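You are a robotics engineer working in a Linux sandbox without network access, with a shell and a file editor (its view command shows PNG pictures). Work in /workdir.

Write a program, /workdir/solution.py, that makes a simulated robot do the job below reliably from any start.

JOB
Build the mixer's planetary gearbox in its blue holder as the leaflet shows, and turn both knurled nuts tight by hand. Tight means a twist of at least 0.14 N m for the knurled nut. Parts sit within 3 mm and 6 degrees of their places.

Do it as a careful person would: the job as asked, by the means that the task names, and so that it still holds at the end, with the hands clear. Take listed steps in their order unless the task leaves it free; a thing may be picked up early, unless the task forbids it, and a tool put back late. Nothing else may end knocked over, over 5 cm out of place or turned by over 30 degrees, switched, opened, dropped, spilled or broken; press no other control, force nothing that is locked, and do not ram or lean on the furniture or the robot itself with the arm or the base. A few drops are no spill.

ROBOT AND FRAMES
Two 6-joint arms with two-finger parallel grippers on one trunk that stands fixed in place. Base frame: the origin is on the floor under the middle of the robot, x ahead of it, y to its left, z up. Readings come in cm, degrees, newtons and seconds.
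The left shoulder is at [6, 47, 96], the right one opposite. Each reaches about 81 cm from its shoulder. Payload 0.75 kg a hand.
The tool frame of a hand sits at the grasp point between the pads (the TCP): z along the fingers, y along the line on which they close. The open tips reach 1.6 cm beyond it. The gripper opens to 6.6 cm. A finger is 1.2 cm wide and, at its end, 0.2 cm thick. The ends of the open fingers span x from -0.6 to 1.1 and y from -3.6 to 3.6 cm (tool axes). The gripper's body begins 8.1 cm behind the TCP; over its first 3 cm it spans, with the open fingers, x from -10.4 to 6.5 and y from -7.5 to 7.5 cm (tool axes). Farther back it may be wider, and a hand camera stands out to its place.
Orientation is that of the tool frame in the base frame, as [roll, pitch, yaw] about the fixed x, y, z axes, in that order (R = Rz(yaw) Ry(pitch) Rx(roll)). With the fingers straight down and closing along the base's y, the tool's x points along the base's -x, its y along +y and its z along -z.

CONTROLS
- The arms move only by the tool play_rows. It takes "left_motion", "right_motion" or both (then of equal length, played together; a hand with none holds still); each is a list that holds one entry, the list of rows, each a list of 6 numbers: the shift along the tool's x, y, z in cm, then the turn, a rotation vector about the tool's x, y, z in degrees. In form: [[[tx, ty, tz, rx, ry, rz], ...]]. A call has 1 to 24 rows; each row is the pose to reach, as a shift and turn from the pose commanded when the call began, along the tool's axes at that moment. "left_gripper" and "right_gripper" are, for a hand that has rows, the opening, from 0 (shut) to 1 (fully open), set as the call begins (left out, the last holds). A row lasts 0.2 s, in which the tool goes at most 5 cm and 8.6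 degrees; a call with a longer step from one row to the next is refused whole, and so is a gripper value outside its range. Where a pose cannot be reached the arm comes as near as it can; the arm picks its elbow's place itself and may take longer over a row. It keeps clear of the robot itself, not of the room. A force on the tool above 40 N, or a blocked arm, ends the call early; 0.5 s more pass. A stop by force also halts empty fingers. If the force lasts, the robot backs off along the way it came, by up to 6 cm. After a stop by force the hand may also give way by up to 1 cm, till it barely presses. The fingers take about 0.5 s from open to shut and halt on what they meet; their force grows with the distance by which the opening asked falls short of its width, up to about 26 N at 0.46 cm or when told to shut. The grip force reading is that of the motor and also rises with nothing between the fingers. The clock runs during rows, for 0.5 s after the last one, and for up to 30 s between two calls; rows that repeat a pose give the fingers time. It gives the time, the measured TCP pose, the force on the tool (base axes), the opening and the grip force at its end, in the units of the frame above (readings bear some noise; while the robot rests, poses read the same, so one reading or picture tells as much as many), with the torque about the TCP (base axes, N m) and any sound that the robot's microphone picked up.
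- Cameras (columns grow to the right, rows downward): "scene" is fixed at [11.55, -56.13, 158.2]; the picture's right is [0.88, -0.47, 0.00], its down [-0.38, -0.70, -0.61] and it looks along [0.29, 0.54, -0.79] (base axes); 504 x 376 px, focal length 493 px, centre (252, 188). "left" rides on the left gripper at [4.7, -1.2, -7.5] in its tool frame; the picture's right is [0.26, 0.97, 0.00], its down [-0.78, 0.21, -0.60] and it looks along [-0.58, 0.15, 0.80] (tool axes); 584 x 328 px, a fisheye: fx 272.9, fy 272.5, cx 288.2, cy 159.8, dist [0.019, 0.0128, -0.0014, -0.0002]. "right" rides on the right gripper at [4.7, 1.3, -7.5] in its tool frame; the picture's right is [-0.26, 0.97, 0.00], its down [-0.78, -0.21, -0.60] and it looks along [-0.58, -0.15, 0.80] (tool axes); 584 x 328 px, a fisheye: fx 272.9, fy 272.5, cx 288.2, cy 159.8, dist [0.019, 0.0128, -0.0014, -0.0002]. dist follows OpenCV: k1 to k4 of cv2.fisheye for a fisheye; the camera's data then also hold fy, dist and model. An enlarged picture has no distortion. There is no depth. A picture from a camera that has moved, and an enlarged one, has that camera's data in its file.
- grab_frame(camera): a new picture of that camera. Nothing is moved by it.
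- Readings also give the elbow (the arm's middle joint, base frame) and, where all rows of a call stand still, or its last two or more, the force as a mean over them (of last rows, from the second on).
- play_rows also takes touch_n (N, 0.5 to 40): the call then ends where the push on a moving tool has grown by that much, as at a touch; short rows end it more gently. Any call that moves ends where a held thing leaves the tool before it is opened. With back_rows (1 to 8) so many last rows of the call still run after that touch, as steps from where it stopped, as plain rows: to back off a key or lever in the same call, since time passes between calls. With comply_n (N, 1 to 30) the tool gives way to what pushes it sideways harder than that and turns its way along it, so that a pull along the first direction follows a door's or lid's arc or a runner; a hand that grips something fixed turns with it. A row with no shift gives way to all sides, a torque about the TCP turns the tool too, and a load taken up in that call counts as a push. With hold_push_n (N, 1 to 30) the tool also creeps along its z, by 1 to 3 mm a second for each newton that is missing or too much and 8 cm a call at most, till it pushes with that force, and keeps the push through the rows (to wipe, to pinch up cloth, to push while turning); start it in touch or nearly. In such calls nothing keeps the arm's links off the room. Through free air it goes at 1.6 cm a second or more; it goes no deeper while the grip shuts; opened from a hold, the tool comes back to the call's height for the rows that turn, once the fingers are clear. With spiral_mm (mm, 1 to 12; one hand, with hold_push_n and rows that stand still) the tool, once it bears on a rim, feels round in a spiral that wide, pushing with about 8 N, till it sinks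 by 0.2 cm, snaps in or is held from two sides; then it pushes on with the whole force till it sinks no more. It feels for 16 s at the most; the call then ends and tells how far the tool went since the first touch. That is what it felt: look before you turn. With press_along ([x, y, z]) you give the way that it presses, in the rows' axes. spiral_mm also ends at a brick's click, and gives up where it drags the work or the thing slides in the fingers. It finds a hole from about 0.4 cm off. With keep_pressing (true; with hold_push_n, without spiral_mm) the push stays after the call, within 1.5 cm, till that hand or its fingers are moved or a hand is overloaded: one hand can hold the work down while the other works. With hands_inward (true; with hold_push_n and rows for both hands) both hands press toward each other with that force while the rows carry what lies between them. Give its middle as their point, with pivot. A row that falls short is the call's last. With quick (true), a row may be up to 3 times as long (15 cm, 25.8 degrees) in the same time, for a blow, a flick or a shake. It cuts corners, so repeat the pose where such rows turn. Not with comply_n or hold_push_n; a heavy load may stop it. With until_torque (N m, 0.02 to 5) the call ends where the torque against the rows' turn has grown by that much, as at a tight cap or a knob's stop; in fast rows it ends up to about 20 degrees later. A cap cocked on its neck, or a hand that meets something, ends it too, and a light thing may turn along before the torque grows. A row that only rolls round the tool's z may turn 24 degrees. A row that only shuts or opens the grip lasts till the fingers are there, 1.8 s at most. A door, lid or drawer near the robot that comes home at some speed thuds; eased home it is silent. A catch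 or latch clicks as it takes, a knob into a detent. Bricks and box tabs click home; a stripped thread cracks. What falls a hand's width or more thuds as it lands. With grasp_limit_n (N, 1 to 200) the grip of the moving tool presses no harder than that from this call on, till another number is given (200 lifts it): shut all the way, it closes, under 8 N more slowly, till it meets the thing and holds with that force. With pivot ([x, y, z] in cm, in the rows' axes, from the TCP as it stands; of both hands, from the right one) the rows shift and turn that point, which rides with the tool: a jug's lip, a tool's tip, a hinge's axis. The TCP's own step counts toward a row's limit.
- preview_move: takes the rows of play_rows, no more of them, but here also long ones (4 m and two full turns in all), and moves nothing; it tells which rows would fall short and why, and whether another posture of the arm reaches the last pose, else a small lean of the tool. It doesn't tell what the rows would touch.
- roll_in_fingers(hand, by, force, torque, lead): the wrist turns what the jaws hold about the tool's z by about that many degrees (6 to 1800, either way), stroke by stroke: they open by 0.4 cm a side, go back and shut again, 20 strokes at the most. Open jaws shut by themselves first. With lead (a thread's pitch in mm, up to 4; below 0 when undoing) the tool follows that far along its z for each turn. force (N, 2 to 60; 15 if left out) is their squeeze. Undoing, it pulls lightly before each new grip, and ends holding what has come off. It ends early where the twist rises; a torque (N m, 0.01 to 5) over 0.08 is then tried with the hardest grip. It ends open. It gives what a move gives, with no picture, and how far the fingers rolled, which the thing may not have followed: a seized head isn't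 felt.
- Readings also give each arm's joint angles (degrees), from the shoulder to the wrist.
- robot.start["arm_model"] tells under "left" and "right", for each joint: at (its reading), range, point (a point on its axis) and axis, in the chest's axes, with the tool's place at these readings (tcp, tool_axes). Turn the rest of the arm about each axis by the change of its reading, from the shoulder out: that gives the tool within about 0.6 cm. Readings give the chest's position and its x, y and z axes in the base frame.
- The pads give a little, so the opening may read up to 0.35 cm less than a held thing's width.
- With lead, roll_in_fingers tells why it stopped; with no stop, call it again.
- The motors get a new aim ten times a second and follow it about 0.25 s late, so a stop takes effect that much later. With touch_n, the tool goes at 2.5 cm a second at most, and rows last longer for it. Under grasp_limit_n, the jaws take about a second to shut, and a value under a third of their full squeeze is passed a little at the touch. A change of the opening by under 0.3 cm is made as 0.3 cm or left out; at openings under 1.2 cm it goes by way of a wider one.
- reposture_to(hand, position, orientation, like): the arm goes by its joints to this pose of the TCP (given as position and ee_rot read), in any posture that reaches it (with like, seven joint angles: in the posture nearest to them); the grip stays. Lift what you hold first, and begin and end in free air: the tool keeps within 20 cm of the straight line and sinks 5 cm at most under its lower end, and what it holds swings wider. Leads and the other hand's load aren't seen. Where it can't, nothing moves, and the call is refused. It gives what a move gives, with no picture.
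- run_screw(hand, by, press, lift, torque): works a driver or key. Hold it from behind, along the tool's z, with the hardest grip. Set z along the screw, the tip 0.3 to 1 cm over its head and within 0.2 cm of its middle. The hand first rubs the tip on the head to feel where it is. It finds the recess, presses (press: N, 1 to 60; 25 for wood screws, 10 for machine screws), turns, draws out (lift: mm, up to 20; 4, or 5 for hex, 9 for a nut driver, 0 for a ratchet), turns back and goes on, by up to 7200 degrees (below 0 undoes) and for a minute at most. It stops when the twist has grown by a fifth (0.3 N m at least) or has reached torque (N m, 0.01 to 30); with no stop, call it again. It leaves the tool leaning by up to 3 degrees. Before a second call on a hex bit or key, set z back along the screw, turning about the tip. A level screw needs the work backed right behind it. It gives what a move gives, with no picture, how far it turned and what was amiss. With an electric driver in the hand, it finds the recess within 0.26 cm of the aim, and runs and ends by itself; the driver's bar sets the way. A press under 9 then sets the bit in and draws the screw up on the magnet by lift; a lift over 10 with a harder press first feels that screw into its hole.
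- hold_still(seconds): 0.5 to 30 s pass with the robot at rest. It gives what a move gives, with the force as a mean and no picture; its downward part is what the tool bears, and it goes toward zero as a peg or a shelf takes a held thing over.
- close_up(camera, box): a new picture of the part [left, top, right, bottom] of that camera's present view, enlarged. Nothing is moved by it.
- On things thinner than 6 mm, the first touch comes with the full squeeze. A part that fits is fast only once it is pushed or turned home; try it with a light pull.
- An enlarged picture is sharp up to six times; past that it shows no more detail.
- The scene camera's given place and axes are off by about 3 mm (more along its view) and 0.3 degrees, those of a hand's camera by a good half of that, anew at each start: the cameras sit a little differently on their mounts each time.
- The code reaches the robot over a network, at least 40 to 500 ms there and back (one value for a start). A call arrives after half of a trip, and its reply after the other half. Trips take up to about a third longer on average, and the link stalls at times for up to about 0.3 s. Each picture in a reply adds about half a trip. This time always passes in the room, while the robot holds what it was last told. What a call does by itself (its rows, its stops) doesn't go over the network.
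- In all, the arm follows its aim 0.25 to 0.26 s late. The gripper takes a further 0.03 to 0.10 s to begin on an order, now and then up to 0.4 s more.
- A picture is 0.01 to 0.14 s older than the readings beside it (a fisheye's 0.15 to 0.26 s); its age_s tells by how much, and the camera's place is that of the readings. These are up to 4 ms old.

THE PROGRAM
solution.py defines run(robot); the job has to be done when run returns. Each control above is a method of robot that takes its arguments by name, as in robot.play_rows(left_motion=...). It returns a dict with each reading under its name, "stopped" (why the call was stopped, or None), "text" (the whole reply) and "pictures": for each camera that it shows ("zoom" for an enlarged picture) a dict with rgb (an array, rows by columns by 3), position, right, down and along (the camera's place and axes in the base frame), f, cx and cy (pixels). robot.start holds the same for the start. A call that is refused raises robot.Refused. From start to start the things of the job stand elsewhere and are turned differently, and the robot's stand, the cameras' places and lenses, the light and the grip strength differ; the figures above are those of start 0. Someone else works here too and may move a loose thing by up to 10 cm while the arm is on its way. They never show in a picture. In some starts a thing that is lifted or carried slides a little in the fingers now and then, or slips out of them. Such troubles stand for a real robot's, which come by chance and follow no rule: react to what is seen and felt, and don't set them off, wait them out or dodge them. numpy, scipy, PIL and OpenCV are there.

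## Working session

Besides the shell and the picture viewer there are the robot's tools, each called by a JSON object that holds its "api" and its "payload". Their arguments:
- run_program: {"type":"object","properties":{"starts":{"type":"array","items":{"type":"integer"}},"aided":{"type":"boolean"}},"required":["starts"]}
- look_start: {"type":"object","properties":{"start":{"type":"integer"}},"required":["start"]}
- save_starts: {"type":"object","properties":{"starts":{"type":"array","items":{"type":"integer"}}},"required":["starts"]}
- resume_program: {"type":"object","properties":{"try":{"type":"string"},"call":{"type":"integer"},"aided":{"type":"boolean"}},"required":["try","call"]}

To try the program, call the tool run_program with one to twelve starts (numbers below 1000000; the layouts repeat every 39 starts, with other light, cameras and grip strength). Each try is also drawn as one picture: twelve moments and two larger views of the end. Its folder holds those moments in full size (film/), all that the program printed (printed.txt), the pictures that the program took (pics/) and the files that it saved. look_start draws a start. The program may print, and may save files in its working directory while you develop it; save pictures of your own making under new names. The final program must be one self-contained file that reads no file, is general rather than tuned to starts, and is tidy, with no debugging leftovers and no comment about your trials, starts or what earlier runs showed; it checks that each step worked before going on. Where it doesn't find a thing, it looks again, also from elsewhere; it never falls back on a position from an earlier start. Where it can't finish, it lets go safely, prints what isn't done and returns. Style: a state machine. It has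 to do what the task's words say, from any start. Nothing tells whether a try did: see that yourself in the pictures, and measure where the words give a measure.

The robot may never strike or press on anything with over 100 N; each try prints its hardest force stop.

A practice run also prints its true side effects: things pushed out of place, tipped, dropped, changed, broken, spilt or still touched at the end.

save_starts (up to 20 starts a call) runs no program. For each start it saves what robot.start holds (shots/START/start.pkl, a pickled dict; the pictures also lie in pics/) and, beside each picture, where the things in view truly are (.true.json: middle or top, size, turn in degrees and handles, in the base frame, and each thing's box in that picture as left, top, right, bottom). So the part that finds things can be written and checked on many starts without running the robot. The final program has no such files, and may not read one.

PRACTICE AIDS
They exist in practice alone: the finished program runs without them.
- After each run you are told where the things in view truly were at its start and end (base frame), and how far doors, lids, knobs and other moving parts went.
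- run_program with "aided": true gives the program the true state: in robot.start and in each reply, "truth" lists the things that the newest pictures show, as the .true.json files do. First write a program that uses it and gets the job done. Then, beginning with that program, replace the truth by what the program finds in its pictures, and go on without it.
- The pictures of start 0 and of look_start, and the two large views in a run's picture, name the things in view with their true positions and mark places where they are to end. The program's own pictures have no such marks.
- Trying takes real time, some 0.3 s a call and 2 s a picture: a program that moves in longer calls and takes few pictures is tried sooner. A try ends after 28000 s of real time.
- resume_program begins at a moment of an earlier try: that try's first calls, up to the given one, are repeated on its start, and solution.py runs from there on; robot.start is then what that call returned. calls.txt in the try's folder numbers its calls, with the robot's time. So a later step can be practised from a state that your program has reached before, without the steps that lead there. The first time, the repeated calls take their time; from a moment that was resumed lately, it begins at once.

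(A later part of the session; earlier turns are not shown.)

```bash
cd /workdir; sed -n 341,680p src/h_job.py; cat dev/harness.py dev/n0.py dev/t1.py
```

```text
            if match > (0.3 if search else 0.42):
                arm.correct(motion, view)
                for part, frame in zip(self.built, frames):
                    part.frame = pose([*frame[:2, 3], part.frame[2, 3]], yaw=yaw_of(frame))
                return view
        if search:
            raise Trouble("the gearbox does not look as it should")
        return view

    def carrying_to(self, goal, height):
        """The tool's pose that holds the part so high over its goal."""
        plan, kind = self.plan, self.plan.thing.kind
        turned = yaw_of(inverse(goal) @ tool_for(kind, goal, plan.lean, plan.place_yaw) @ self.grip)
        turned = 180 * round(turned / 180) if kind.eared else turned
        return shifted(goal, UP * height) @ pose(yaw=turned) @ inverse(self.grip)

    def lower(self):
        """Feed the held part down. Where it is held up at the entry, feel round under a light push."""
        arm, step = self.arm, self.step
        free, touches, held_at, height = [arm.force[2]], 0, np.inf, np.inf
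        trace = []
        for count in range(80):
            guided = height < step.entry - 0.35  # then it is the gripped end that has to be steered
            point = carry(self.grip, UP * step.kind.grip * guided)
            miss = arm.miss(self.carrying_to(self.seat, step.release), point)
            height, aside = step.release - miss[2], length(miss[:2])
            push, inside = arm.force[2] - np.median(free), height < step.entry - 0.5
            trace.append("%.2f/%.2f/%.0f" % (height - step.entry, aside, push))
            if height < held_at - 0.25:
                touches, held_at = 0, height
            nearly = -miss[2] < np.clip((step.entry - step.release) / 3, 0.13, 0.25)
            if miss[2] > -0.06 or touches > (2 if nearly else 8 if inside else 26):
                break
            if push > (4.5 if inside and not nearly else 2.5) and height < step.entry + 0.3:
                touches += 1
                if touches > 3 and not inside:
                    miss[:2] += heading(55.0 * touches)[:2] * min(0.2, 0.02 + 0.012 * touches)
                miss[2] = np.clip((push - (7 if inside else 5)) / 25, -0.08, 0.15)
            elif height > step.entry - 0.15 and not nearly:
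                centred = aside < 0.08 + count / 300
                miss[2] = -np.clip(height - step.entry - 0.1, 0.2 if centred else 0.02, 0.3)
            else:
                miss[2] = max(miss[2] - 0.05, -0.4)
                miss[:2] *= max(0, 1 - 0.05 / aside)
            if height > step.entry + 0.15:
                free.append(arm.force[2])
            arm.approach(miss, point, 0.55 if guided else 0.8)
        note("down", *trace, "left", height - step.release)
        if push > 2.5:
            arm.relax()
        if height < step.entry - 0.35 and step.kind in (BLACK_CARRIER, BRONZE_PLANET):
            self.centre_carrier()

    def centre_carrier(self):
        """The black carrier floats between the planets, and the next ring only goes over it while it
        is on the axis. Bring it there by the part in the fingers."""
        floating, foot = self.built[8:], self.grip[:3, 3]
        if floating:
            move(floating, pose((self.built[0].frame - floating[0].frame)[:3, 3] * (1, 1, 0)))
        aside = self.arm.miss(self.carrying_to(self.seat, 0), foot)[:3] * (1, 1, 0)
        note("centre", aside)
        self.arm.settle(shifted(self.arm.tool, aside), foot, 0.06)

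    def sight_stud(self):
        """A held nut hides its stud: draw it aside to see how the gearbox has turned."""
        over = self.carrying_to(self.seat, self.step.entry + 1.2)
        way = unit(over[:3, 0] * (1, 1, 0))
        self.arm.slide(shifted(over, -3 * way * np.sign(way[0])), 0.4)
        self.sight_gearbox(self.step.entry)
        self.arm.slide(over, 0.4)

    def insert(self):
        arm, step, kind, entry = self.arm, self.step, self.step.kind, self.step.entry

        def target(height):
            return self.carrying_to(self.seat, height)

        def watch(search=0.0):
            self.check_grip(self.sight_gearbox(entry, search))
            miss = arm.miss(target(0), self.grip[:3, 3])
            note("seen", miss, "over entry", -miss[2] - entry)
            return -miss[2], length(miss[:2]), length(miss[3:5])

        def home(height, aside, tilt, tried):
            if kind is NUT:
                return height < entry + 0.03 and aside < 0.095 + 0.45 * (entry - height)
            if kind.eared and tilt > 6:  # on one stud only
                return False
            return (height < step.release + (0.3 if aside < 0.07 else 0.15)
                    or height < entry - (2 if tried < 2 else 0.35))

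        self.go(arm, target(max(entry + 1.5, BENCH + 10.5 - self.seat[2, 3] - kind.grip)))
        height = watch(1.0)[0]
        if height > entry + 1.7:
            arm.glide(arm.line(arm.tool, target(height)) + arm.line(target(height), target(entry + 1.2)), 0.4)
        for tried in range(4):
            arm.settle(target(entry + 0.6), self.grip[:3, 3], 0.12)
            watch()
            self.lower()
            if home(*watch(), tried):
                self.let_go(target(self.rest[2, 3] - self.seat[2, 3]) @ self.grip)
                return State.CHECK
            show_truth(kind)
            arm.slide(target(entry + 0.9), 0.2)
            if kind is NUT:
                self.sight_stud()
        raise Trouble(f"the {kind.name} does not go in")

    def let_go(self, resting):
        """Open as far as there is room, and rise."""
        arm, thing, kind = self.arm, self.plan.thing, self.plan.thing.kind
        points = self.world.obstacles(resting[:3, 3] + UP * kind.grip, thing)
        widths = [width for width in np.linspace(open_for(kind), kind.width + 0.5, 4)
                  if self.world.clearance(shifted(arm.tool, UP * 0.2), width, points) > 0.1]
        thing.frame, self.grip = resting, None
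        arm.grip(max(widths, default=kind.width + 0.5))
        arm.rise(max(3, max(kind.heights(resting)[1] + 3, BENCH + 12) - arm.tool[2, 3]), 0.4)
        arm.grip(FULL_OPENING)

    def see_seated(self, view):
        """The step's part's pose if the view shows it in its place, else None."""
        thing, kind = self.plan.thing, self.step.kind
        others = [(*body, 0.02) for body in self.world.bodies(thing)]
        start = pose(self.rest[:3, 3], yaw=yaw_of(thing.frame))
        spread, play = resting_spread(kind, start, 0.1, 0.3), 0.4 if kind is NUT else 0.22
        match, frame = fit_part(view, kind, start, spread, others)
        if match < 0.5:
            match, frame = fit_part(view, kind, start, spread, others, play)
        miss = frame[:3, 3] - start[:3, 3]
        note("placed", match, gap(frame, start))
        if match < 0.5 or length(miss[:2]) > play or abs(miss[2]) > 2.1 * play:
            return None
        thing.frame = pose(start[:3, 3] + np.clip(miss, -0.06, 0.06) * (0.5, 0.5, 0), yaw=yaw_of(frame))
        return frame

    def check(self):
        """See that the part sits in its place; if one view leaves a doubt, look from other sides."""
        world, thing, kind, views, seated = self.world, self.plan.thing, self.step.kind, [], False
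        following = State.SCREW if kind is NUT else State.NEXT_STEP
        thing.frame = pose(self.rest[:3, 3], yaw=yaw_of(thing.frame))
        for stand in (None, (-25, 0), (5, 40), (5, -40)):
            target = stand and find_viewpoint(world, self.arm, carry(self.seat, UP * kind.height), 18, *stand)
            if target is not None:
                self.go(self.arm, target)
            with contextlib.suppress(Trouble):
                views.append(self.sight_gearbox(kind.grip, 1.0 if stand else 0.0))
                seated |= self.see_seated(views[-1]) is not None
            if seated and (stand is None or kind is NUT):
                return following
        if not views:
            raise Trouble("the gearbox is not to be made out")
        others = [(*body, 0.02) for body in world.bodies(thing)]
        match, frame = fit_caught(views[1:] or views, kind, thing.frame, self.step.entry, others)
        note("caught", match, gap(frame, thing.frame))
        if seated and (match < 0.5 or tilt_of(frame) < 8):
            return following
        aside = length((kind.middle(frame) - self.seat[:3, 3])[:2])
        if kind is LARGE_BEARING and match > 0.5 and aside < 0.3:
            return following  # it is cocked in its bore, and the carrier's shaft will right it
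        print(f"check: the {kind.name} does not sit in its place")
        self.failed.append(self.plan)
        self.plan, self.turned, self.setbacks = None, 0, self.setbacks + 1
        if match > 0.5:
            thing.frame = frame
        else:
            world.things.remove(thing)
            self.last_seen = world.holder[:3, 3]
        return State.SEARCH if self.setbacks < PATIENCE else State.GIVE_UP

    def set_down(self):
        """Put the held part on the bench, feeling for it."""
        arm, plan, kind = self.arm, self.plan, self.plan.thing.kind
        self.go(arm, self.carrying_to(plan.goal, 3))
        self.follow_grip(self.look_at_held())
        arm.slide(self.carrying_to(plan.goal, 1.5), 0.4)
        arm.settle(self.carrying_to(plan.goal, 1.2), self.grip[:3, 3], 0.3)
        free = [arm.force[2]]
        trace = []
        for _ in range(30):
            miss = arm.miss(self.carrying_to(plan.goal, -1), self.grip[:3, 3])
            trace.append("%.2f/%.0f" % (-1 - miss[2], arm.force[2]))
            if miss[2] > 0 or (miss[2] > -1.7 and arm.force[2] > np.median(free[:4]) + 4):
                break
            free.append(arm.force[2])
            arm.approach(np.r_[0, 0, -0.2, miss[3:]], self.grip[:3, 3])
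        note("set down", *trace)
        arm.relax()
        self.let_go(self.world.laid_down(kind, arm.tool @ self.grip))
        self.locate(0.8)
        self.plan, plan.thing.set_aside = None, True
        return State.CHOOSE

    # Turning a nut -----------------------------------------------------------------------------

    def watch_nut(self, search=0.0):
        """Correct how the arm stands to the nut. Returns the nut's height over its seat."""
        self.sight_gearbox(1, search)
        view = self.arm.look(NUT.middle(self.rest), 2.2)
        frame = self.see_seated(view)
        nut_truth(self, self.turned)
        if frame is None:
            raise Trouble("the nut is not where it should be on its stud")
        seen = on_same_ray(view, NUT, frame, NUT.middle(self.rest)[2])
        self.arm.correct(pose(0.7 * (seen - self.rest)[:3, 3]), view)
        return frame[2, 3] - self.seat[2, 3]

    def reach_nut(self, spans, depth, opening):
        """Plan a stroke, and bring the open fingers round the nut."""
        stroke = self.stroke = plan_stroke(self.world, self.arms, self.plan.thing, self.seat,
                                           spans, depth, opening, self.failed_strokes)
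        note("strokes", stroke.arm.name, stroke.lean, stroke.first, stroke.span)
        self.go(stroke.arm, stroke.tool(self.rest, height=3 + depth))
        self.watch_nut(1.0)
        self.arm.grip(opening)
        self.arm.slide(stroke.tool(self.rest, height=1.3 + depth), 0.4)
        self.watch_nut()
        self.arm.settle(stroke.tool(self.rest), under=0.2)

    def turn_nut(self, force=200):
        """One stroke, there and back. Returns the twist at its end."""
        arm, stroke = self.arm, self.stroke
        arm.settle(stroke.tool(self.rest), within=0.15, under=0.2)
        if force:
            arm.grip(0, force)
            if not arm.holds(NUT):
                raise Trouble("the fingers did not shut on the nut")
        stroke.play(self.rest, 0, 1)
        twist, miss = arm.torque[2], arm.miss(stroke.tool(self.rest, 1), PINCH)
        note("stroke", self.turned, force, arm.torque, arm.force, arm.opening, miss, stroke.drift)
        if force:
            arm.grip(stroke.opening)
            self.turned += stroke.span
            if self.turned < RUN_DOWN:
                stroke.drift[:2] -= 0.5 * miss[:2]
        stroke.play(self.rest, 1, 0)
        return twist

    def screw(self):
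        """Run the nut down its stud in long strokes."""
        if self.turned + 120 <= RUN_DOWN:
            self.reach_nut(range(30, 121, 10), 0, 3.2)
            for count in range(int(RUN_DOWN - self.turned) // self.stroke.span):
                self.turn_nut(200 if count else 12)
                if count % 5 == 1:
                    self.watch_nut()
            self.arm.rise(3, 0.3)
            height = self.watch_nut(0.6)
            if height > 0.35:
                self.turned = max(0, self.step.release - height) / PITCH * 360
                raise Trouble("the nut does not come down")
        return State.TIGHTEN

    def tighten(self):
        """Go on in short strokes with a low, hard grip, till the fingers have slipped on the nut many
        times under a twist that is well over tight. The first strokes, with open fingers, tell what
        twist the arm's own friction shows."""
        self.reach_nut([30], 0.45, 2.8)
        idle = np.median([self.turn_nut(0) for _ in range(3)])
        slips, felt = [], 0.0
        for count in range(45):
            twist = self.turn_nut() - idle
            if twist > 0.06:
                slips.append(twist)
                felt = np.percentile(slips, 80)
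            if len(slips) >= (10 if felt > 1.25 * TIGHT else 22):
                break
            if count % 6 == 5:
                self.watch_nut()
        note("tight", idle, felt, np.array(slips))
        if len(slips) < 7 or (felt < TIGHT and not self.failed_strokes):
            raise Trouble("the nut does not get tight")
        if felt < TIGHT:
            self.doubts.append(f"a nut showed a twist of only {felt:.2f} N m when the fingers slipped")
        self.arm.rise(3.5, 0.3)
        self.watch_nut(0.6)
        return State.NEXT_STEP

    # When things go wrong ----------------------------------------------------------------------

    def recover(self):
        """Get the hand free, and find out where things stand."""
        world, arm, plan, state = self.world, self.arm, self.plan, self.interrupted
        if arm:
            arm.send([arm.aim])
        if plan and self.grip is not None and arm.opening > 0.4:
            self.failed.append(plan)
            arm.rise(2 + self.step.entry, 0.2)
            self.plan = plan_aside(world, [arm], plan.thing, self.failed, plan) or plan
            return State.GIVE_UP if self.plan is plan else State.SET_DOWN
        self.grip = None
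        if arm:
            if arm.asked == 0:
                arm.grip(arm.opening + 0.8)
            arm.rise(max(2, BENCH + 13 - arm.tool[2, 3]), 0.3)
            arm.grip(FULL_OPENING)
        if self.setbacks >= PATIENCE:
            return State.GIVE_UP
        if plan is None:
            return state
        if state in (State.SCREW, State.TIGHTEN):
            self.failed_strokes.append(self.stroke or plan)
            return State.CHECK
        self.failed.append(plan)
        if state is State.CHECK or (state is State.INSERT and length((arm.tool - self.seat)[:2, 3]) < 6):
            return State.CHECK
        world.forget(plan.thing)
        self.plan, self.last_seen = None, np.r_[arm.tool[:2, 3], BENCH]
        return State.SEARCH

    def give_up(self):
        """Leave what is still in the hand on whatever lies under it."""
        arm = self.arm
        if self.grip is not None:
            with contextlib.suppress(Trouble):
                arm.slide(shifted(arm.tool, UP * (BENCH + 1 - arm.tool[2, 3])), 0.2, touch_n=6)
            self.grip = None
            arm.grip(arm.opening + 1)
            arm.rise(8, 0.3)
        return State.FINISH

    def finish(self):
        undone = [step.kind.name for step in STEPS[len(self.built):]] + self.doubts
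        print("Not done: " + ", ".join(undone) if undone else "The gearbox is built and its nuts are tight.")
        if self.arm:
            self.park(self.arm)
        return State.END


def run(robot):
    Job(robot).run()
# ---- development harness ----
import pickle, time, os, traceback
np.set_printoptions(precision=2, suppress=True, linewidth=220)
class DBG: n=0; views=[]; log=[]; robot=None; t0=time.time(); truth={}; last=None
_print=print; _out=open('notes.txt','w')
def print(*a,**k): _print(*a,**k,file=_out,flush=True)
def note(*a):
    print('%d:'%DBG.n, *[('%.2f'%x if isinstance(x,(float,np.floating)) else x) for x in a])
class Proxy:
    def __init__(s,r): s._r=r; s.start=r.start; s.Refused=r.Refused; s._truth(r.start)
    def _truth(s,r):
        if r.get('truth'): DBG.last=r['truth']
    def __getattr__(s,name):
        f=getattr(s._r,name)
        def call(**k):
            DBG.n+=1; r=f(**k); s._truth(r)
            ex=[l for l in r['text'].split('\n') if not l.startswith(('left_','right_','chest','time_s','truth')) and 'joints allow' not in l and 'cx and cy' not in l and 'stops so far' not in l]
            if ex and name not in('close_up','grab_frame'): print('%d: !!'%DBG.n,name,ex)
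            DBG.log.append(dict(n=DBG.n,name=name,args=k,r={a:b for a,b in r.items() if a not in('pictures','text')}))
            return r
        return call
_init=View.__init__
def _vinit(s,picture,frame=None,bench=None):
    _init(s,picture,frame,picture.get('bench',bench)); s.n=DBG.n; s.marks=[]; s.meta={k:v for k,v in picture.items() if k!='rgb'}; s.meta['bench']=s.bench
    DBG.log.append(dict(view=s.n,meta=s.meta,frame=s.frame))
    flush_views(); DBG.views.append(s)
View.__init__=_vinit
def flush_views(keep=3):
    while len(DBG.views)>keep:
        v=DBG.views.pop(0)
        if not v.marks: continue
        im=cv2.resize((255*(v.rgb/255.)**.8).astype(np.uint8),None,fx=1.5,fy=1.5,interpolation=cv2.INTER_CUBIC)
        for k,px in enumerate(v.marks[-4:]):
            for u in (px+.5)*1.5-.5: cv2.circle(im,tuple(np.round(u*16).astype(int).tolist()),13,[(255,0,0),(0,255,255),(255,0,255),(255,255,0)][k],-1,cv2.LINE_AA,4)
        cv2.imwrite('dbg_%04d.jpg'%v.n,im[...,::-1])
_fit=fit
def fit(views,bodies,pivot,spread,others=(),*a,**k):
    r=_fit(views,bodies,pivot,spread,others,*a,**k)
    for v in views:
        key=tuple(id(b[0]) for b in bodies); px=v.edges([(s,r.motion@f) for s,f in bodies],others)[1]
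        if getattr(v,'key',None)==key:
            if r.match>=v.best: v.marks[-1]=px; v.best=r.match
        else: v.marks.append(px); v.key=key; v.best=r.match
        DBG.log.append(dict(fit=v.n,meta=v.meta,frame=v.frame,bodies=[(shape_name(s),f) for s,f in bodies],others=[(shape_name(s),f,g) for s,f,g in [*others,*v.blockers]],motion=r.motion,match=r.match))
    return r
KINDS_BY={'gearbox housing':HOUSING,'large ball bearing':LARGE_BEARING,'output carrier':OUTPUT_CARRIER,'steel planet gear':STEEL_PLANET,'tall black ring gear':TALL_RING,'black planet carrier':BLACK_CARRIER,'bronze planet gear':BRONZE_PLANET,'short bronze ring gear':SHORT_RING,'motor pinion':PINION,'gearbox end cover':COVER,'small ball bearing':SMALL_BEARING,'knurled nut':NUT}
def shape_name(s):
    for n,k in globals().items():
        if k is s or (isinstance(k,Kind) and k.shape is s): return n
    return round(2*abs(s.corners[0][0][1]),1) if len(s.corners)==6 else None
def true_thing(x):
    k=KINDS_BY[x['name']]; return Thing(k,pose([*x['centre'][:2],x['foot_top_z'][0]],yaw=x['yaw']+90*k.eared))
def show_truth(kind):
    for x in DBG.last or []:
        if KINDS_BY.get(x['name']) is kind: print('   truth',x['centre'],x['foot_top_z'],'yaw',x['yaw'],'tilt',x['tilt'])
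def dump(job):
    flush_views(0); pickle.dump(DBG.log,open('log.pkl','wb')); _print('real %.0f s, cpu %.0f s, calls %d'%(time.time()-DBG.t0,time.process_time(),DBG.n))
_drive=Arm.drive
def _d(s,path,**k):
    q0=s.angles.copy(); l0=s.lead; pl=s.play.copy()
    try: return _drive(s,path,**k)
    finally: DBG.log.append(dict(drive=DBG.n,arm=s.name,q0=q0,lead0=l0,aim=np.array(path[-1]),q=s.angles.copy(),lead=s.lead,lag=s.lag.copy(),play=pl,force=s.force,n=len(path)))
Arm.drive=_d
class _P(pickle.Pickler):
    def persistent_id(s,o):
        if isinstance(o,Proxy): return ('robot',)
        if isinstance(o,(Kind,enum.Enum)) or (isinstance(o,Shape) and o is HOLDER) or (isinstance(o,type) and o.__module__==__name__):
            if isinstance(o,enum.Enum): return ('e',type(o).__name__,o.name)
            for n,k in globals().items():
                if k is o: return ('g',n)
        if isinstance(o,View): return ('view',getattr(o,'role','scene'),o.meta)
class _U(pickle.Unpickler):
    def persistent_load(s,p):
        if p[0]=='robot': return DBG.robot
        if p[0]=='g': return globals()[p[1]]
        if p[0]=='e': return globals()[p[1]][p[2]]
        return View({**p[2],'rgb':np.zeros((328,584,3) if p[2].get('model')=='fisheye' else (376,504,3),np.uint8)})
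def checkpoint(job):
    with open('state_%04d.pkl'%DBG.n,'wb') as f: _P(f).dump((DBG.n,job))
def restore():
    import io,base64
    DBG.n,job=_U(io.BytesIO(base64.b64decode(RESUME))).load()
    for k,v in dict(turned=0,stroke=None,failed=[],failed_strokes=[],doubts=[],interrupted=State.CHOOSE).items(): job.__dict__.setdefault(k,v)
    job.plan=None; upgrade(job); return job
def upgrade(job):
    o=job.world
    if not hasattr(o,'own'):
        w=job.world=World(o.holder); w.things=o.things; k=o.green.shape[1]; w.green[:,-k:]=o.green; w.bench[:,-k:]=o.bench; w.raise_walls()
    job.world.__dict__.setdefault('lost',[])
    return job
RESUME=None
def nut_truth(job,tag):
    for x in DBG.last or []:
        if x['name']=='knurled nut' and length(np.array(x['centre'][:2])-job.seat[:2,3])<2: print('   ',tag,'truth',x['centre'],x['foot_top_z'],'yaw',x['yaw'],'tilt',x['tilt'])
UPTO=19
def judge(job):
    thing=job.plan.thing
    xs=[x for x in DBG.last or [] if KINDS_BY.get(x['name']) is thing.kind]
    x=min(xs,key=lambda x:length(np.array(x['centre'])-thing.middle),default=None)
    if x is None: return
    ok=x['tilt']<4 and abs(x['foot_top_z'][0]-job.seat[2,3])<.35
    print('   TRUTH',x['centre'],x['foot_top_z'],'tilt',x['tilt'],'seat z %.2f'%job.seat[2,3],'' if ok else 'BAD')
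class Stop(Exception): pass
_next=Job.next_step
def _n(job): judge(job); return _next(job)
Job.next_step=_n
_choose=Job.choose
def _c(job):
    if getattr(job,'judged',None)!=len(job.built):
        job.judged=len(job.built); checkpoint(job); note('T',len(job.built),'%.0f'%(time.time()-DBG.t0))
        if not job.built: note('STOCK',[(t.kind.name,t.frame[:3,3].round(1).tolist(),round(tilt_of(t.frame))) for t in job.world.things if t.frame[2,3]>74.01 or tipped(t.frame)],len(job.world.things),[k.name for k in job.lacking()])
    if len(job.built)>=UPTO: raise Stop
    return _choose(job)
Job.choose=_c
def run(robot):
    DBG.robot=robot=Proxy(robot); job=restore() if RESUME else Job(robot)
    try: job.run()
    except Stop: pass
    except Exception: traceback.print_exc()
    finally: _print('built',len(job.built),job.doubts); dump(job)
```

```bash
cd /workdir; cp -r src /tmp/src_bak9; ./mk harness n0 t1; wc -l solution.py; cat /tmp/e2.sh
```

```text
2608 solution.py
#!/bin/sh
# troubles of a run
grep -a "^[a-z_]*: \|ASIDE\|BAD\|tight\|caught\|Not done\|not to be\|STOCK" $1/notes.txt | grep -av "head pan" | cut -c1-${2:-170}
```

{"api": "run_program", "payload": {"starts": [20,21,22,23,24,25,26,27], "aided": false}}

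```text
start 20: the program ran to its end; ended at 2742 s after 1574 calls; force stops 0; side effects: none; picture: runs/057_start20/film.png
truly, at the start (base frame, cm): gearbox housing middle [38.0, 4.2, 77.8], turned 8.0 degrees; large ball bearing middle [28.7, -4.9, 74.4], turned -12.0 degrees; output carrier middle [49.1, -2.2, 77.6], turned 133.0 degrees; black planet carrier middle [49.6, -23.8, 77.3], turned -90.0 degrees; motor pinion middle [26.3, -24.9, 75.9], turned -81.0 degrees; steel planet gear middle [27.4, -10.0, 74.6], turned 105.0 degrees; steel planet gear middle [30.5, -16.0, 74.6], turned -118.0 degrees; steel planet gear middle [34.7, -24.9, 74.6], turned 87.0 degrees; steel planet gear middle [35.9, -37.4, 74.6], turned -19.0 degrees; bronze planet gear middle [34.6, -7.6, 74.5], turned 44.0 degrees; bronze planet gear middle [37.2, -12.9, 74.5], turned -75.0 degrees; bronze planet gear middle [35.9, -18.0, 74.5], turned -1.0 degrees; tall black ring gear middle [32.7, 17.3, 75.0], turned -21.0 degrees; short bronze ring gear middle [45.1, 13.1, 74.7], turned 163.0 degrees; gearbox end cover middle [44.6, 22.4, 74.8], turned 5.0 degrees; small ball bearing middle [35.4, -2.3, 74.4], turned -36.0 degrees
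truly, at the end (base frame, cm): gearbox housing middle [45.1, -4.4, 80.2], turned 88.0 degrees; large ball bearing middle [45.1, -4.5, 78.5], turned -128.0 degrees; output carrier middle [45.2, -4.5, 77.8], turned -22.0 degrees; black planet carrier middle [45.2, -4.6, 80.9], turned 96.0 degrees; motor pinion middle [45.2, -4.5, 83.3], turned 96.0 degrees; steel planet gear middle [43.8, -3.9, 80.3], turned -69.0 degrees; steel planet gear middle [44.6, -5.9, 80.3], turned 155.0 degrees; steel planet gear middle [46.6, -5.0, 80.3], turned -73.0 degrees; steel planet gear middle [45.7, -3.1, 80.3], turned -148.0 degrees; bronze planet gear middle [45.1, -3.1, 81.9], turned -117.0 degrees; bronze planet gear middle [44.0, -5.5, 81.9], turned 74.0 degrees; bronze planet gear middle [46.6, -5.2, 81.9], turned -166.0 degrees; tall black ring gear middle [45.1, -4.5, 80.0], turned 87.0 degrees; short bronze ring gear middle [45.1, -4.5, 81.7], turned 87.0 degrees; gearbox end cover middle [45.1, -4.5, 83.2], turned -93.0 degrees; small ball bearing middle [45.1, -4.5, 83.7], turned 17.0 degrees
built 18 []
real 4433 s, cpu 175 s, calls 1574

start 21: the program ran to its end; ended at 1289 s after 543 calls; force stops 0; side effects: none; picture: runs/057_start21/film.png
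truly, at the start (base frame, cm): gearbox housing middle [38.9, 2.7, 77.8], turned 4.0 degrees; large ball bearing middle [74.2, 28.6, 74.4], turned -7.0 degrees; output carrier middle [62.1, -4.9, 75.6], turned -86.0 degrees; black planet carrier middle [60.5, -21.1, 77.3], turned -92.0 degrees; motor pinion middle [36.8, -23.8, 75.9], turned 144.0 degrees; steel planet gear middle [41.6, -14.4, 74.6], turned -77.0 degrees; steel planet gear middle [43.1, -22.3, 74.6], turned -69.0 degrees; steel planet gear middle [52.1, -16.2, 74.6], turned -69.0 degrees; steel planet gear middle [43.9, -29.8, 74.6], turned -70.0 degrees; bronze planet gear middle [44.0, -3.6, 74.5], turned 88.0 degrees; bronze planet gear middle [41.4, -9.0, 74.5], turned -104.0 degrees; bronze planet gear middle [51.7, -20.9, 74.5], turned -98.0 degrees; tall black ring gear middle [45.5, 21.0, 75.0], turned -35.0 degrees; short bronze ring gear middle [57.1, 15.1, 74.7], turned 41.0 degrees; gearbox end cover middle [58.7, 28.0, 74.8], turned -90.0 degrees; small ball bearing middle [49.0, 9.0, 74.4], turned 169.0 degrees
truly, at the end (base frame, cm): gearbox housing middle [55.1, 0.6, 80.2], turned -90.0 degrees; output carrier middle [62.1, -4.9, 75.6], turned -86.0 degrees; black planet carrier middle [60.5, -21.1, 77.3], turned -92.0 degrees; motor pinion middle [36.8, -23.8, 75.9], turned 144.0 degrees; steel planet gear middle [41.6, -14.4, 74.6], turned -77.0 degrees; steel planet gear middle [43.1, -22.3, 74.6], turned -69.0 degrees; steel planet gear middle [52.1, -16.2, 74.6], turned -69.0 degrees; steel planet gear middle [43.9, -29.8, 74.6], turned -70.0 degrees; bronze planet gear middle [44.0, -3.6, 74.5], turned 88.0 degrees; bronze planet gear middle [41.4, -9.0, 74.5], turned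 -104.0 degrees; bronze planet gear middle [51.7, -20.9, 74.5], turned -98.0 degrees; tall black ring gear middle [45.5, 21.0, 75.0], turned -35.0 degrees; short bronze ring gear middle [57.1, 15.1, 74.7], turned 41.0 degrees; gearbox end cover middle [58.7, 28.0, 74.8], turned -90.0 degrees; small ball bearing middle [49.0, 9.0, 74.4], turned 169.0 degrees; knurled nut middle [50.3, -9.6, 74.9], turned 105.0 degrees
built 1 []
real 2150 s, cpu 670 s, calls 543

start 22: the program ran to its end; ended at 2834 s after 1699 calls; force stops 0; side effects: none; picture: runs/057_start22/film.png
truly, at the start (base frame, cm): gearbox housing middle [35.5, 15.8, 77.8], turned -133.0 degrees; large ball bearing middle [48.1, 10.7, 74.4], turned -94.0 degrees; output carrier middle [57.1, -4.1, 75.6], turned 109.0 degrees; black planet carrier middle [53.7, -22.3, 77.3], turned -99.0 degrees; motor pinion middle [44.5, -23.2, 75.9], turned -67.0 degrees; steel planet gear middle [37.1, -2.4, 74.6], turned 111.0 degrees; steel planet gear middle [32.6, -4.7, 74.6], turned -13.0 degrees; steel planet gear middle [39.4, -7.3, 74.6], turned -73.0 degrees; steel planet gear middle [36.0, -19.8, 74.6], turned 120.0 degrees; bronze planet gear middle [40.3, 4.0, 74.5], turned -125.0 degrees; bronze planet gear middle [42.2, -1.0, 74.5], turned -156.0 degrees; bronze planet gear middle [35.1, -10.3, 74.5], turned -67.0 degrees; tall black ring gear middle [36.2, 31.1, 75.0], turned 38.0 degrees; short bronze ring gear middle [48.9, 21.8, 74.7], turned -119.0 degrees; gearbox end cover middle [60.7, 33.5, 74.8], turned -118.0 degrees; small ball bearing middle [67.6, -25.7, 74.4], turned 113.0 degrees
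truly, at the end (base frame, cm): gearbox housing middle [50.1, 0.6, 80.2], turned 88.0 degrees; large ball bearing middle [50.1, 0.6, 78.5], turned -40.0 degrees; output carrier middle [50.1, 0.6, 77.8], turned 33.0 degrees; black planet carrier middle [50.1, 0.7, 80.9], turned 38.0 degrees; motor pinion middle [50.1, 0.6, 83.3], turned 163.0 degrees; steel planet gear middle [48.9, -0.2, 80.3], turned -42.0 degrees; steel planet gear middle [51.0, -0.6, 80.3], turned -6.0 degrees; bronze planet gear middle [48.8, 1.3, 81.9], turned -48.0 degrees; bronze planet gear middle [51.3, 1.6, 81.9], turned -93.0 degrees; bronze planet gear middle [50.4, -0.8, 81.9], turned -64.0 degrees; tall black ring gear middle [50.1, 0.6, 80.0], turned -93.0 degrees; short bronze ring gear middle [50.1, 0.6, 81.7], turned 87.0 degrees; gearbox end cover middle [50.1, 0.6, 83.2], turned 87.0 degrees; small ball bearing middle [50.1, 0.6, 83.7], turned 129.0 degrees; knurled nut middle [50.0, -2.8, 84.2], turned 53.0 degrees; knurled nut middle [50.2, 4.0, 84.2], turned 179.0 degrees
built 18 ['a nut showed a twist of only 0.13 N m when the fingers slipped']
real 4930 s, cpu 236 s, calls 1699

start 23: the program ran to its end; ended at 2581 s after 1357 calls; force stops 0; side effects: none; picture: runs/057_start23/film.png
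truly, at the start (base frame, cm): gearbox housing middle [53.8, 19.7, 77.8], turned 52.0 degrees; large ball bearing middle [42.4, 5.8, 74.4], turned -40.0 degrees; output carrier middle [56.2, -29.6, 77.0], turned 74.0 degrees; black planet carrier middle [57.9, -13.4, 77.3], turned -88.0 degrees; motor pinion middle [43.6, -20.0, 75.9], turned -16.0 degrees; steel planet gear middle [39.9, 0.6, 74.6], turned -67.0 degrees; steel planet gear middle [40.0, -4.7, 74.6], turned 100.0 degrees; steel planet gear middle [52.8, -20.2, 74.6], turned -93.0 degrees; steel planet gear middle [43.1, -18.4, 74.6], turned -82.0 degrees; bronze planet gear middle [47.5, 8.0, 74.5], turned -59.0 degrees; bronze planet gear middle [50.9, -10.3, 74.5], turned -100.0 degrees; bronze planet gear middle [45.9, -13.3, 74.5], turned 121.0 degrees; tall black ring gear middle [38.4, 38.2, 75.0], turned -90.0 degrees; short bronze ring gear middle [52.5, 34.3, 74.7], turned 158.0 degrees; gearbox end cover middle [64.8, 36.1, 74.8], turned -124.0 degrees; small ball bearing middle [45.7, -24.1, 74.4], turned 93.0 degrees
truly, at the end (base frame, cm): gearbox housing middle [55.1, 5.5, 80.2], turned 88.0 degrees; large ball bearing middle [55.1, 5.4, 78.5], turned 20.0 degrees; output carrier middle [55.1, 5.4, 77.8], turned -163.0 degrees; black planet carrier middle [55.1, 5.4, 80.9], turned -21.0 degrees; motor pinion middle [55.1, 5.4, 83.3], turned 110.0 degrees; steel planet gear middle [55.6, 4.0, 80.3], turned -20.0 degrees; steel planet gear middle [53.7, 5.0, 80.3], turned 169.0 degrees; steel planet gear middle [56.5, 5.9, 80.3], turned -101.0 degrees; steel planet gear middle [54.7, 6.8, 80.3], turned 25.0 degrees; bronze planet gear middle [54.0, 4.5, 81.9], turned -59.0 degrees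; bronze planet gear middle [54.9, 6.8, 81.9], turned -74.0 degrees; bronze planet gear middle [56.5, 4.9, 81.9], turned -147.0 degrees; tall black ring gear middle [55.1, 5.5, 80.0], turned 88.0 degrees; short bronze ring gear middle [55.1, 5.5, 81.7], turned -92.0 degrees; gearbox end cover middle [55.1, 5.5, 83.2], turned 87.0 degrees; small ball bearing middle [55.1, 5.5, 83.7], turned -146.0 degrees
built 18 []
real 3761 s, cpu 150 s, calls 1357

start 24: the program ran to its end; ended at 2328 s after 1405 calls; force stops 0; side effects: none; picture: runs/057_start24/film.png
truly, at the start (base frame, cm): gearbox housing middle [47.7, 17.1, 77.8], turned -21.0 degrees; large ball bearing middle [44.0, 9.2, 74.4], turned -82.0 degrees; output carrier middle [64.4, -23.3, 77.0], turned -24.0 degrees; black planet carrier middle [52.9, -12.6, 77.3], turned -93.0 degrees; motor pinion middle [41.9, -22.0, 75.9], turned 121.0 degrees; steel planet gear middle [33.7, -3.9, 74.6], turned 60.0 degrees; steel planet gear middle [37.3, -7.9, 74.6], turned -160.0 degrees; steel planet gear middle [34.8, -17.9, 74.6], turned -93.0 degrees; steel planet gear middle [33.3, -23.0, 74.6], turned 102.0 degrees; bronze planet gear middle [39.9, 1.7, 74.5], turned -178.0 degrees; bronze planet gear middle [41.9, -7.7, 74.5], turned -107.0 degrees; bronze planet gear middle [38.8, -2.6, 74.5], turned -144.0 degrees; tall black ring gear middle [37.2, 30.9, 75.0], turned 166.0 degrees; short bronze ring gear middle [47.3, 29.0, 74.7], turned -102.0 degrees; gearbox end cover middle [35.5, 11.7, 74.8], turned -23.0 degrees; small ball bearing middle [58.6, -24.4, 74.4], turned -78.0 degrees
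truly, at the end (base frame, cm): gearbox housing middle [50.1, 5.5, 80.2], turned 88.0 degrees; large ball bearing middle [50.1, 5.5, 78.5], turned -152.0 degrees; output carrier middle [50.1, 5.5, 77.8], turned 68.0 degrees; black planet carrier middle [50.1, 5.5, 80.9], turned 9.0 degrees; motor pinion middle [50.1, 5.5, 83.3], turned -14.0 degrees; steel planet gear middle [48.7, 6.0, 80.3], turned -167.0 degrees; steel planet gear middle [49.6, 4.1, 80.3], turned -173.0 degrees; steel planet gear middle [51.5, 4.9, 80.3], turned 96.0 degrees; steel planet gear middle [50.6, 6.8, 80.3], turned 4.0 degrees; bronze planet gear middle [51.6, 5.8, 81.9], turned -87.0 degrees; bronze planet gear middle [49.2, 6.7, 81.9], turned -135.0 degrees; bronze planet gear middle [49.5, 4.1, 81.9], turned -114.0 degrees; tall black ring gear middle [50.1, 5.5, 80.0], turned -92.0 degrees; short bronze ring gear middle [50.1, 5.5, 81.7], turned 88.0 degrees; gearbox end cover middle [50.1, 5.5, 83.2], turned -92.0 degrees; small ball bearing middle [50.1, 5.5, 83.7], turned -11.0 degrees
built 18 []
real 3521 s, cpu 190 s, calls 1405

start 25: the program ran to its end; ended at 2665 s after 1478 calls; force stops 0; side effects: none; picture: runs/057_start25/film.png
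truly, at the start (base frame, cm): gearbox housing middle [37.3, 8.0, 77.8], turned -94.0 degrees; large ball bearing middle [41.2, 0.1, 74.4], turned 54.0 degrees; output carrier middle [53.7, -15.9, 77.0], turned 95.0 degrees; black planet carrier middle [54.6, -28.8, 77.3], turned -90.0 degrees; motor pinion middle [43.9, -44.2, 75.9], turned -12.0 degrees; steel planet gear middle [38.6, -16.2, 74.6], turned -17.0 degrees; steel planet gear middle [34.4, -22.1, 74.6], turned 43.0 degrees; steel planet gear middle [39.1, -30.3, 74.6], turned -84.0 degrees; steel planet gear middle [34.7, -29.0, 74.6], turned 148.0 degrees; bronze planet gear middle [48.0, 0.9, 74.5], turned 2.0 degrees; bronze planet gear middle [35.7, -10.6, 74.5], turned 29.0 degrees; bronze planet gear middle [48.5, -27.9, 74.5], turned -8.0 degrees; tall black ring gear middle [41.9, 22.5, 75.0], turned 131.0 degrees; short bronze ring gear middle [48.7, 8.8, 74.7], turned 54.0 degrees; gearbox end cover middle [64.2, 17.8, 74.8], turned 24.0 degrees; small ball bearing middle [42.9, -33.7, 74.4], turned 13.0 degrees
truly, at the end (base frame, cm): gearbox housing middle [50.1, -9.5, 80.2], turned -92.0 degrees; large ball bearing middle [50.1, -9.5, 78.5], turned 111.0 degrees; output carrier middle [50.1, -9.5, 77.8], turned -82.0 degrees; motor pinion middle [50.1, -9.6, 83.3], turned 165.0 degrees; steel planet gear middle [50.3, -11.0, 80.3], turned -153.0 degrees; steel planet gear middle [48.6, -9.7, 80.3], turned -167.0 degrees; steel planet gear middle [51.5, -9.3, 80.3], turned 152.0 degrees; steel planet gear middle [49.8, -8.0, 80.3], turned 23.0 degrees; bronze planet gear middle [48.9, -10.3, 81.9], turned 9.0 degrees; bronze planet gear middle [50.1, -8.0, 81.9], turned -109.0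 degrees; bronze planet gear middle [51.4, -10.2, 81.9], turned 130.0 degrees; tall black ring gear middle [50.1, -9.5, 80.0], turned -93.0 degrees; short bronze ring gear middle [50.1, -9.5, 81.7], turned 87.0 degrees; gearbox end cover middle [50.1, -9.5, 83.2], turned -93.0 degrees; small ball bearing middle [50.1, -9.5, 83.7], turned -160.0 degrees; knurled nut middle [50.0, -12.9, 84.2], turned -126.0 degrees
built 18 []
real 4278 s, cpu 163 s, calls 1478

start 26: the program ran to its end; ended at 1172 s after 509 calls; force stops 0; side effects: none; picture: runs/057_start26/film.png
truly, at the start (base frame, cm): gearbox housing middle [46.6, 19.4, 77.8], turned 67.0 degrees; large ball bearing middle [57.9, 19.7, 74.4], turned -25.0 degrees; output carrier middle [46.0, -21.5, 77.0], turned 22.0 degrees; black planet carrier middle [59.6, -13.8, 77.3], turned -90.0 degrees; motor pinion middle [47.3, -12.6, 75.9], turned -89.0 degrees; steel planet gear middle [42.3, 7.1, 74.6], turned -42.0 degrees; steel planet gear middle [41.7, -13.7, 74.6], turned -123.0 degrees; steel planet gear middle [52.3, -31.9, 74.6], turned -5.0 degrees; steel planet gear middle [48.3, -34.7, 74.6], turned -159.0 degrees; bronze planet gear middle [38.6, 0.2, 74.5], turned 79.0 degrees; bronze planet gear middle [45.5, -7.0, 74.5], turned -108.0 degrees; bronze planet gear middle [53.3, -3.9, 74.5], turned -88.0 degrees; tall black ring gear middle [42.7, 31.3, 75.0], turned -93.0 degrees; short bronze ring gear middle [55.1, 32.2, 74.7], turned -98.0 degrees; gearbox end cover middle [68.1, 31.7, 74.8], turned 45.0 degrees; small ball bearing middle [60.4, -33.5, 74.4], turned -103.0 degrees
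truly, at the end (base frame, cm): gearbox housing middle [45.3, 9.5, 75.9], turned 34.0 degrees; large ball bearing middle [57.9, 19.7, 74.4], turned -25.0 degrees; output carrier middle [46.0, -21.5, 77.0], turned 22.0 degrees; black planet carrier middle [59.6, -13.8, 77.3], turned -90.0 degrees; motor pinion middle [47.3, -12.6, 75.9], turned -89.0 degrees; steel planet gear middle [42.3, 7.1, 74.6], turned -42.0 degrees; steel planet gear middle [41.7, -13.7, 74.6], turned -123.0 degrees; steel planet gear middle [52.3, -31.9, 74.6], turned -5.0 degrees; steel planet gear middle [48.3, -34.7, 74.6], turned -159.0 degrees; bronze planet gear middle [38.6, 0.2, 74.5], turned 79.0 degrees; bronze planet gear middle [45.5, -7.0, 74.5], turned -108.0 degrees; bronze planet gear middle [53.3, -3.9, 74.5], turned -88.0 degrees; tall black ring gear middle [42.7, 31.3, 75.0], turned -93.0 degrees; short bronze ring gear middle [55.1, 32.2, 74.7], turned -98.0 degrees; gearbox end cover middle [68.1, 31.7, 74.8], turned 45.0 degrees; small ball bearing middle [60.4, -33.5, 74.4], turned -103.0 degrees
built 0 []
real 1977 s, cpu 575 s, calls 509

start 27: the program ran to its end; ended at 1663 s after 897 calls; force stops 0; side effects: none; picture: runs/057_start27/film.png
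truly, at the start (base frame, cm): gearbox housing middle [50.6, 10.6, 77.8], turned -168.0 degrees; large ball bearing middle [36.1, -0.1, 74.4], turned -59.0 degrees; output carrier middle [44.5, -20.8, 77.0], turned -91.0 degrees; black planet carrier middle [54.8, -20.6, 77.3], turned -90.0 degrees; motor pinion middle [38.3, -30.9, 75.9], turned -111.0 degrees; steel planet gear middle [37.4, -21.1, 74.6], turned -83.0 degrees; steel planet gear middle [34.8, -16.1, 74.6], turned -71.0 degrees; steel planet gear middle [32.7, -21.3, 74.6], turned -131.0 degrees; steel planet gear middle [37.7, -29.7, 74.6], turned 62.0 degrees; bronze planet gear middle [41.9, 2.6, 74.5], turned 144.0 degrees; bronze planet gear middle [45.2, -12.9, 74.5], turned -55.0 degrees; bronze planet gear middle [37.6, -12.4, 74.5], turned -94.0 degrees; tall black ring gear middle [36.5, 19.2, 75.0], turned -99.0 degrees; short bronze ring gear middle [49.4, 26.9, 74.7], turned -73.0 degrees; gearbox end cover middle [60.8, 28.8, 74.8], turned 123.0 degrees; small ball bearing middle [55.4, -4.6, 74.4], turned 33.0 degrees
truly, at the end (base frame, cm): gearbox housing middle [50.1, 0.5, 80.2], turned 90.0 degrees; motor pinion middle [50.0, 0.5, 83.3], turned 101.0 degrees; tall black ring gear middle [50.0, 0.6, 80.0], turned 90.0 degrees; short bronze ring gear middle [50.0, 0.5, 81.7], turned 90.0 degrees; gearbox end cover middle [50.0, 0.5, 83.3], turned 90.0 degrees; small ball bearing middle [55.4, -4.6, 74.4], turned 33.0 degrees; knurled nut middle [36.9, -6.4, 74.9], turned -125.0 degrees; knurled nut middle [40.1, 5.1, 74.9], turned 141.0 degrees; orange ring middle [30.6, 48.5, 74.7], turned -90.0 degrees; black end plate middle [38.1, -48.0, 74.6], turned -90.0 degrees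; cracked buffer ring middle [41.6, 48.5, 74.7], turned -90.0 degrees; hammer nose barrel middle [41.6, 60.0, 80.4], turned -90.0 degrees; motor cylinder middle [47.1, -47.5, 76.0], turned -90.0 degrees; yellow scrap tray middle [52.1, 48.0, 75.5], turned -90.0 degrees; bronze stop ring middle [30.6, 71.5, 74.4], turned -90.0 degrees; grey grip sleeve middle [41.6, 72.0, 76.5], turned -90.0 degrees
built 15 []
real 2316 s, cpu 293 s, calls 897
```

```bash
cd /workdir; for s in 21 26 27; do echo "== $s"; sh /tmp/e2.sh runs/057_start$s 220; done; for s in 20 22 23 24 25; do echo "== $s"; sh /tmp/e2.sh runs/057_start$s 200; done
```

```text
== 21
196: STOCK [('output carrier', [59.5, -4.8, 74.6], 71), ('black planet carrier', [60.6, -21.3, 76.0], 0)] 20 []
insert: stopped in row 7 (left hand): the held thing left the tool; the commanded pose is now the measured one
The large bearing is not to be found.
Not done: large bearing, output carrier, steel planet, steel planet, steel planet, steel planet, tall black ring gear, black planet carrier, bronze planet, bronze planet, bronze planet, short bronze ring gear, motor pini
== 26
172: STOCK [('black planet carrier', [59.7, -13.9, 76.0], 0)] 19 []
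pick: the housing is not where it was
insert: stopped in row 9 (left hand): the held thing left the tool; the commanded pose is now the measured one
The housing is not to be found.
Not done: housing, large bearing, output carrier, steel planet, steel planet, steel planet, steel planet, tall black ring gear, black planet carrier, bronze planet, bronze planet, bronze planet, short bronze ring gear, m
== 27
164: STOCK [('black planet carrier', [54.6, -20.6, 76.0], 0)] 19 []
818: == knurled nut right -15 180 220 0.31 ASIDE [48.23 -9.12 74.95] 0.00
choose: there is no way to bring the small bearing to its place
choose: there is no way to bring the small bearing to its place
choose: there is no way to bring the small bearing to its place
choose: there is no way to bring the small bearing to its place
Not done: small bearing, knurled nut, knurled nut
== 20
86: STOCK [('black planet carrier', [49.4, -23.6, 76.0], 0), ('output carrier', [49.2, -2.4, 74.6], 0)] 19 []
86: == output carrier right -15 210 0 0.30 ASIDE [49.21 -2.42 77.6 ] 0.00
1153: tight 0.00 0.22 [0.12 0.24 0.24 0.14 0.2  0.22 0.18 0.21 0.21 0.17]
1423: tight -0.01 0.13 [0.06 0.07 0.14 0.18 0.1  0.07 0.08 0.07 0.08 0.08 0.08 0.1  0.08 0.08 0.11 0.13 0.13 0.15 0.13 0.13 0.19 0.13]
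tighten: the nut does not get tight
1569: tight 0.01 0.17 [0.11 0.17 0.11 0.16 0.14 0.1  0.14 0.11 0.12 0.11 0.14 0.17 0.13 0.14 0.13 0.17 0.16 0.15 0.2  0.18 0.17 0.15]
The gearbox is built and its nuts are tight.
== 22
108: STOCK [('output carrier', [54.3, -4.2, 74.6], 71), ('black planet carrier', [53.7, -22.5, 76.0], 0)] 19 []
210: == output carrier right -90 200 210 6.54 ASIDE [57.16 -4.31 75.61] 70.99
1230: tight 0.04 0.12 [0.07 0.13 0.07 0.09 0.08 0.1  0.08 0.08 0.08 0.08 0.09 0.06 0.07 0.13 0.11 0.15 0.11 0.12 0.08 0.11 0.14 0.06]
tighten: the nut does not get tight
1379: tight 0.00 0.13 [0.1  0.07 0.1  0.11 0.14 0.09 0.08 0.07 0.09 0.09 0.11 0.07 0.08 0.1  0.18 0.13 0.13 0.1  0.12 0.14 0.16 0.12]
1694: tight 0.02 0.17 [0.11 0.16 0.07 0.24 0.14 0.11 0.14 0.11 0.13 0.12 0.14 0.14 0.09 0.17 0.21 0.16 0.17 0.12 0.13 0.23 0.14 0.26]
Not done: a nut showed a twist of only 0.13 N m when the fingers slipped
== 23
84: STOCK [('black planet carrier', [57.9, -13.3, 76.0], 0)] 19 []
1071: tight 0.04 0.15 [0.09 0.13 0.15 0.06 0.13 0.17 0.16 0.13 0.16 0.06 0.12 0.11 0.1  0.09 0.15 0.09 0.08 0.11 0.13 0.12 0.1  0.07]
1351: tight 0.04 0.18 [0.06 0.07 0.08 0.11 0.2  0.11 0.13 0.18 0.17 0.18]
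The gearbox is built and its nuts are tight.
== 24
87: STOCK [('black planet carrier', [52.7, -12.4, 76.0], 0)] 19 []
pick: stopped in row 6 (left hand): the held thing left the tool; the commanded pose is now the measured one
1145: tight -0.01 0.19 [0.07 0.06 0.07 0.16 0.21 0.24 0.19 0.15 0.15 0.14]
1400: tight 0.03 0.22 [0.08 0.19 0.18 0.23 0.2  0.23 0.22 0.17 0.13 0.17]
The gearbox is built and its nuts are tight.
== 25
87: STOCK [('black planet carrier', [55.2, -28.6, 76.0], 0)] 19 []
87: == output carrier right -10 140 0 0.26 ASIDE [ 54.17 -15.77  77.  ] 0.00
758: == end cover left -25 230 50 1.27 ASIDE [64.61 18.13 74.79] 0.00
1189: tight 0.02 0.14 [0.08 0.15 0.17 0.13 0.13 0.13 0.12 0.14 0.11 0.13 0.07 0.09 0.11 0.1  0.09 0.11 0.14 0.11 0.11 0.07 0.13 0.15]
tighten: the nut does not get tight
1257: tight 0.01 0.18 [0.16 0.17 0.17 0.16 0.16 0.17 0.21 0.17 0.19 0.18]
1473: tight 0.02 0.21 [0.1  0.17 0.15 0.17 0.17 0.17 0.2  0.19 0.24 0.26]
The gearbox is built and its nuts are tight.
```

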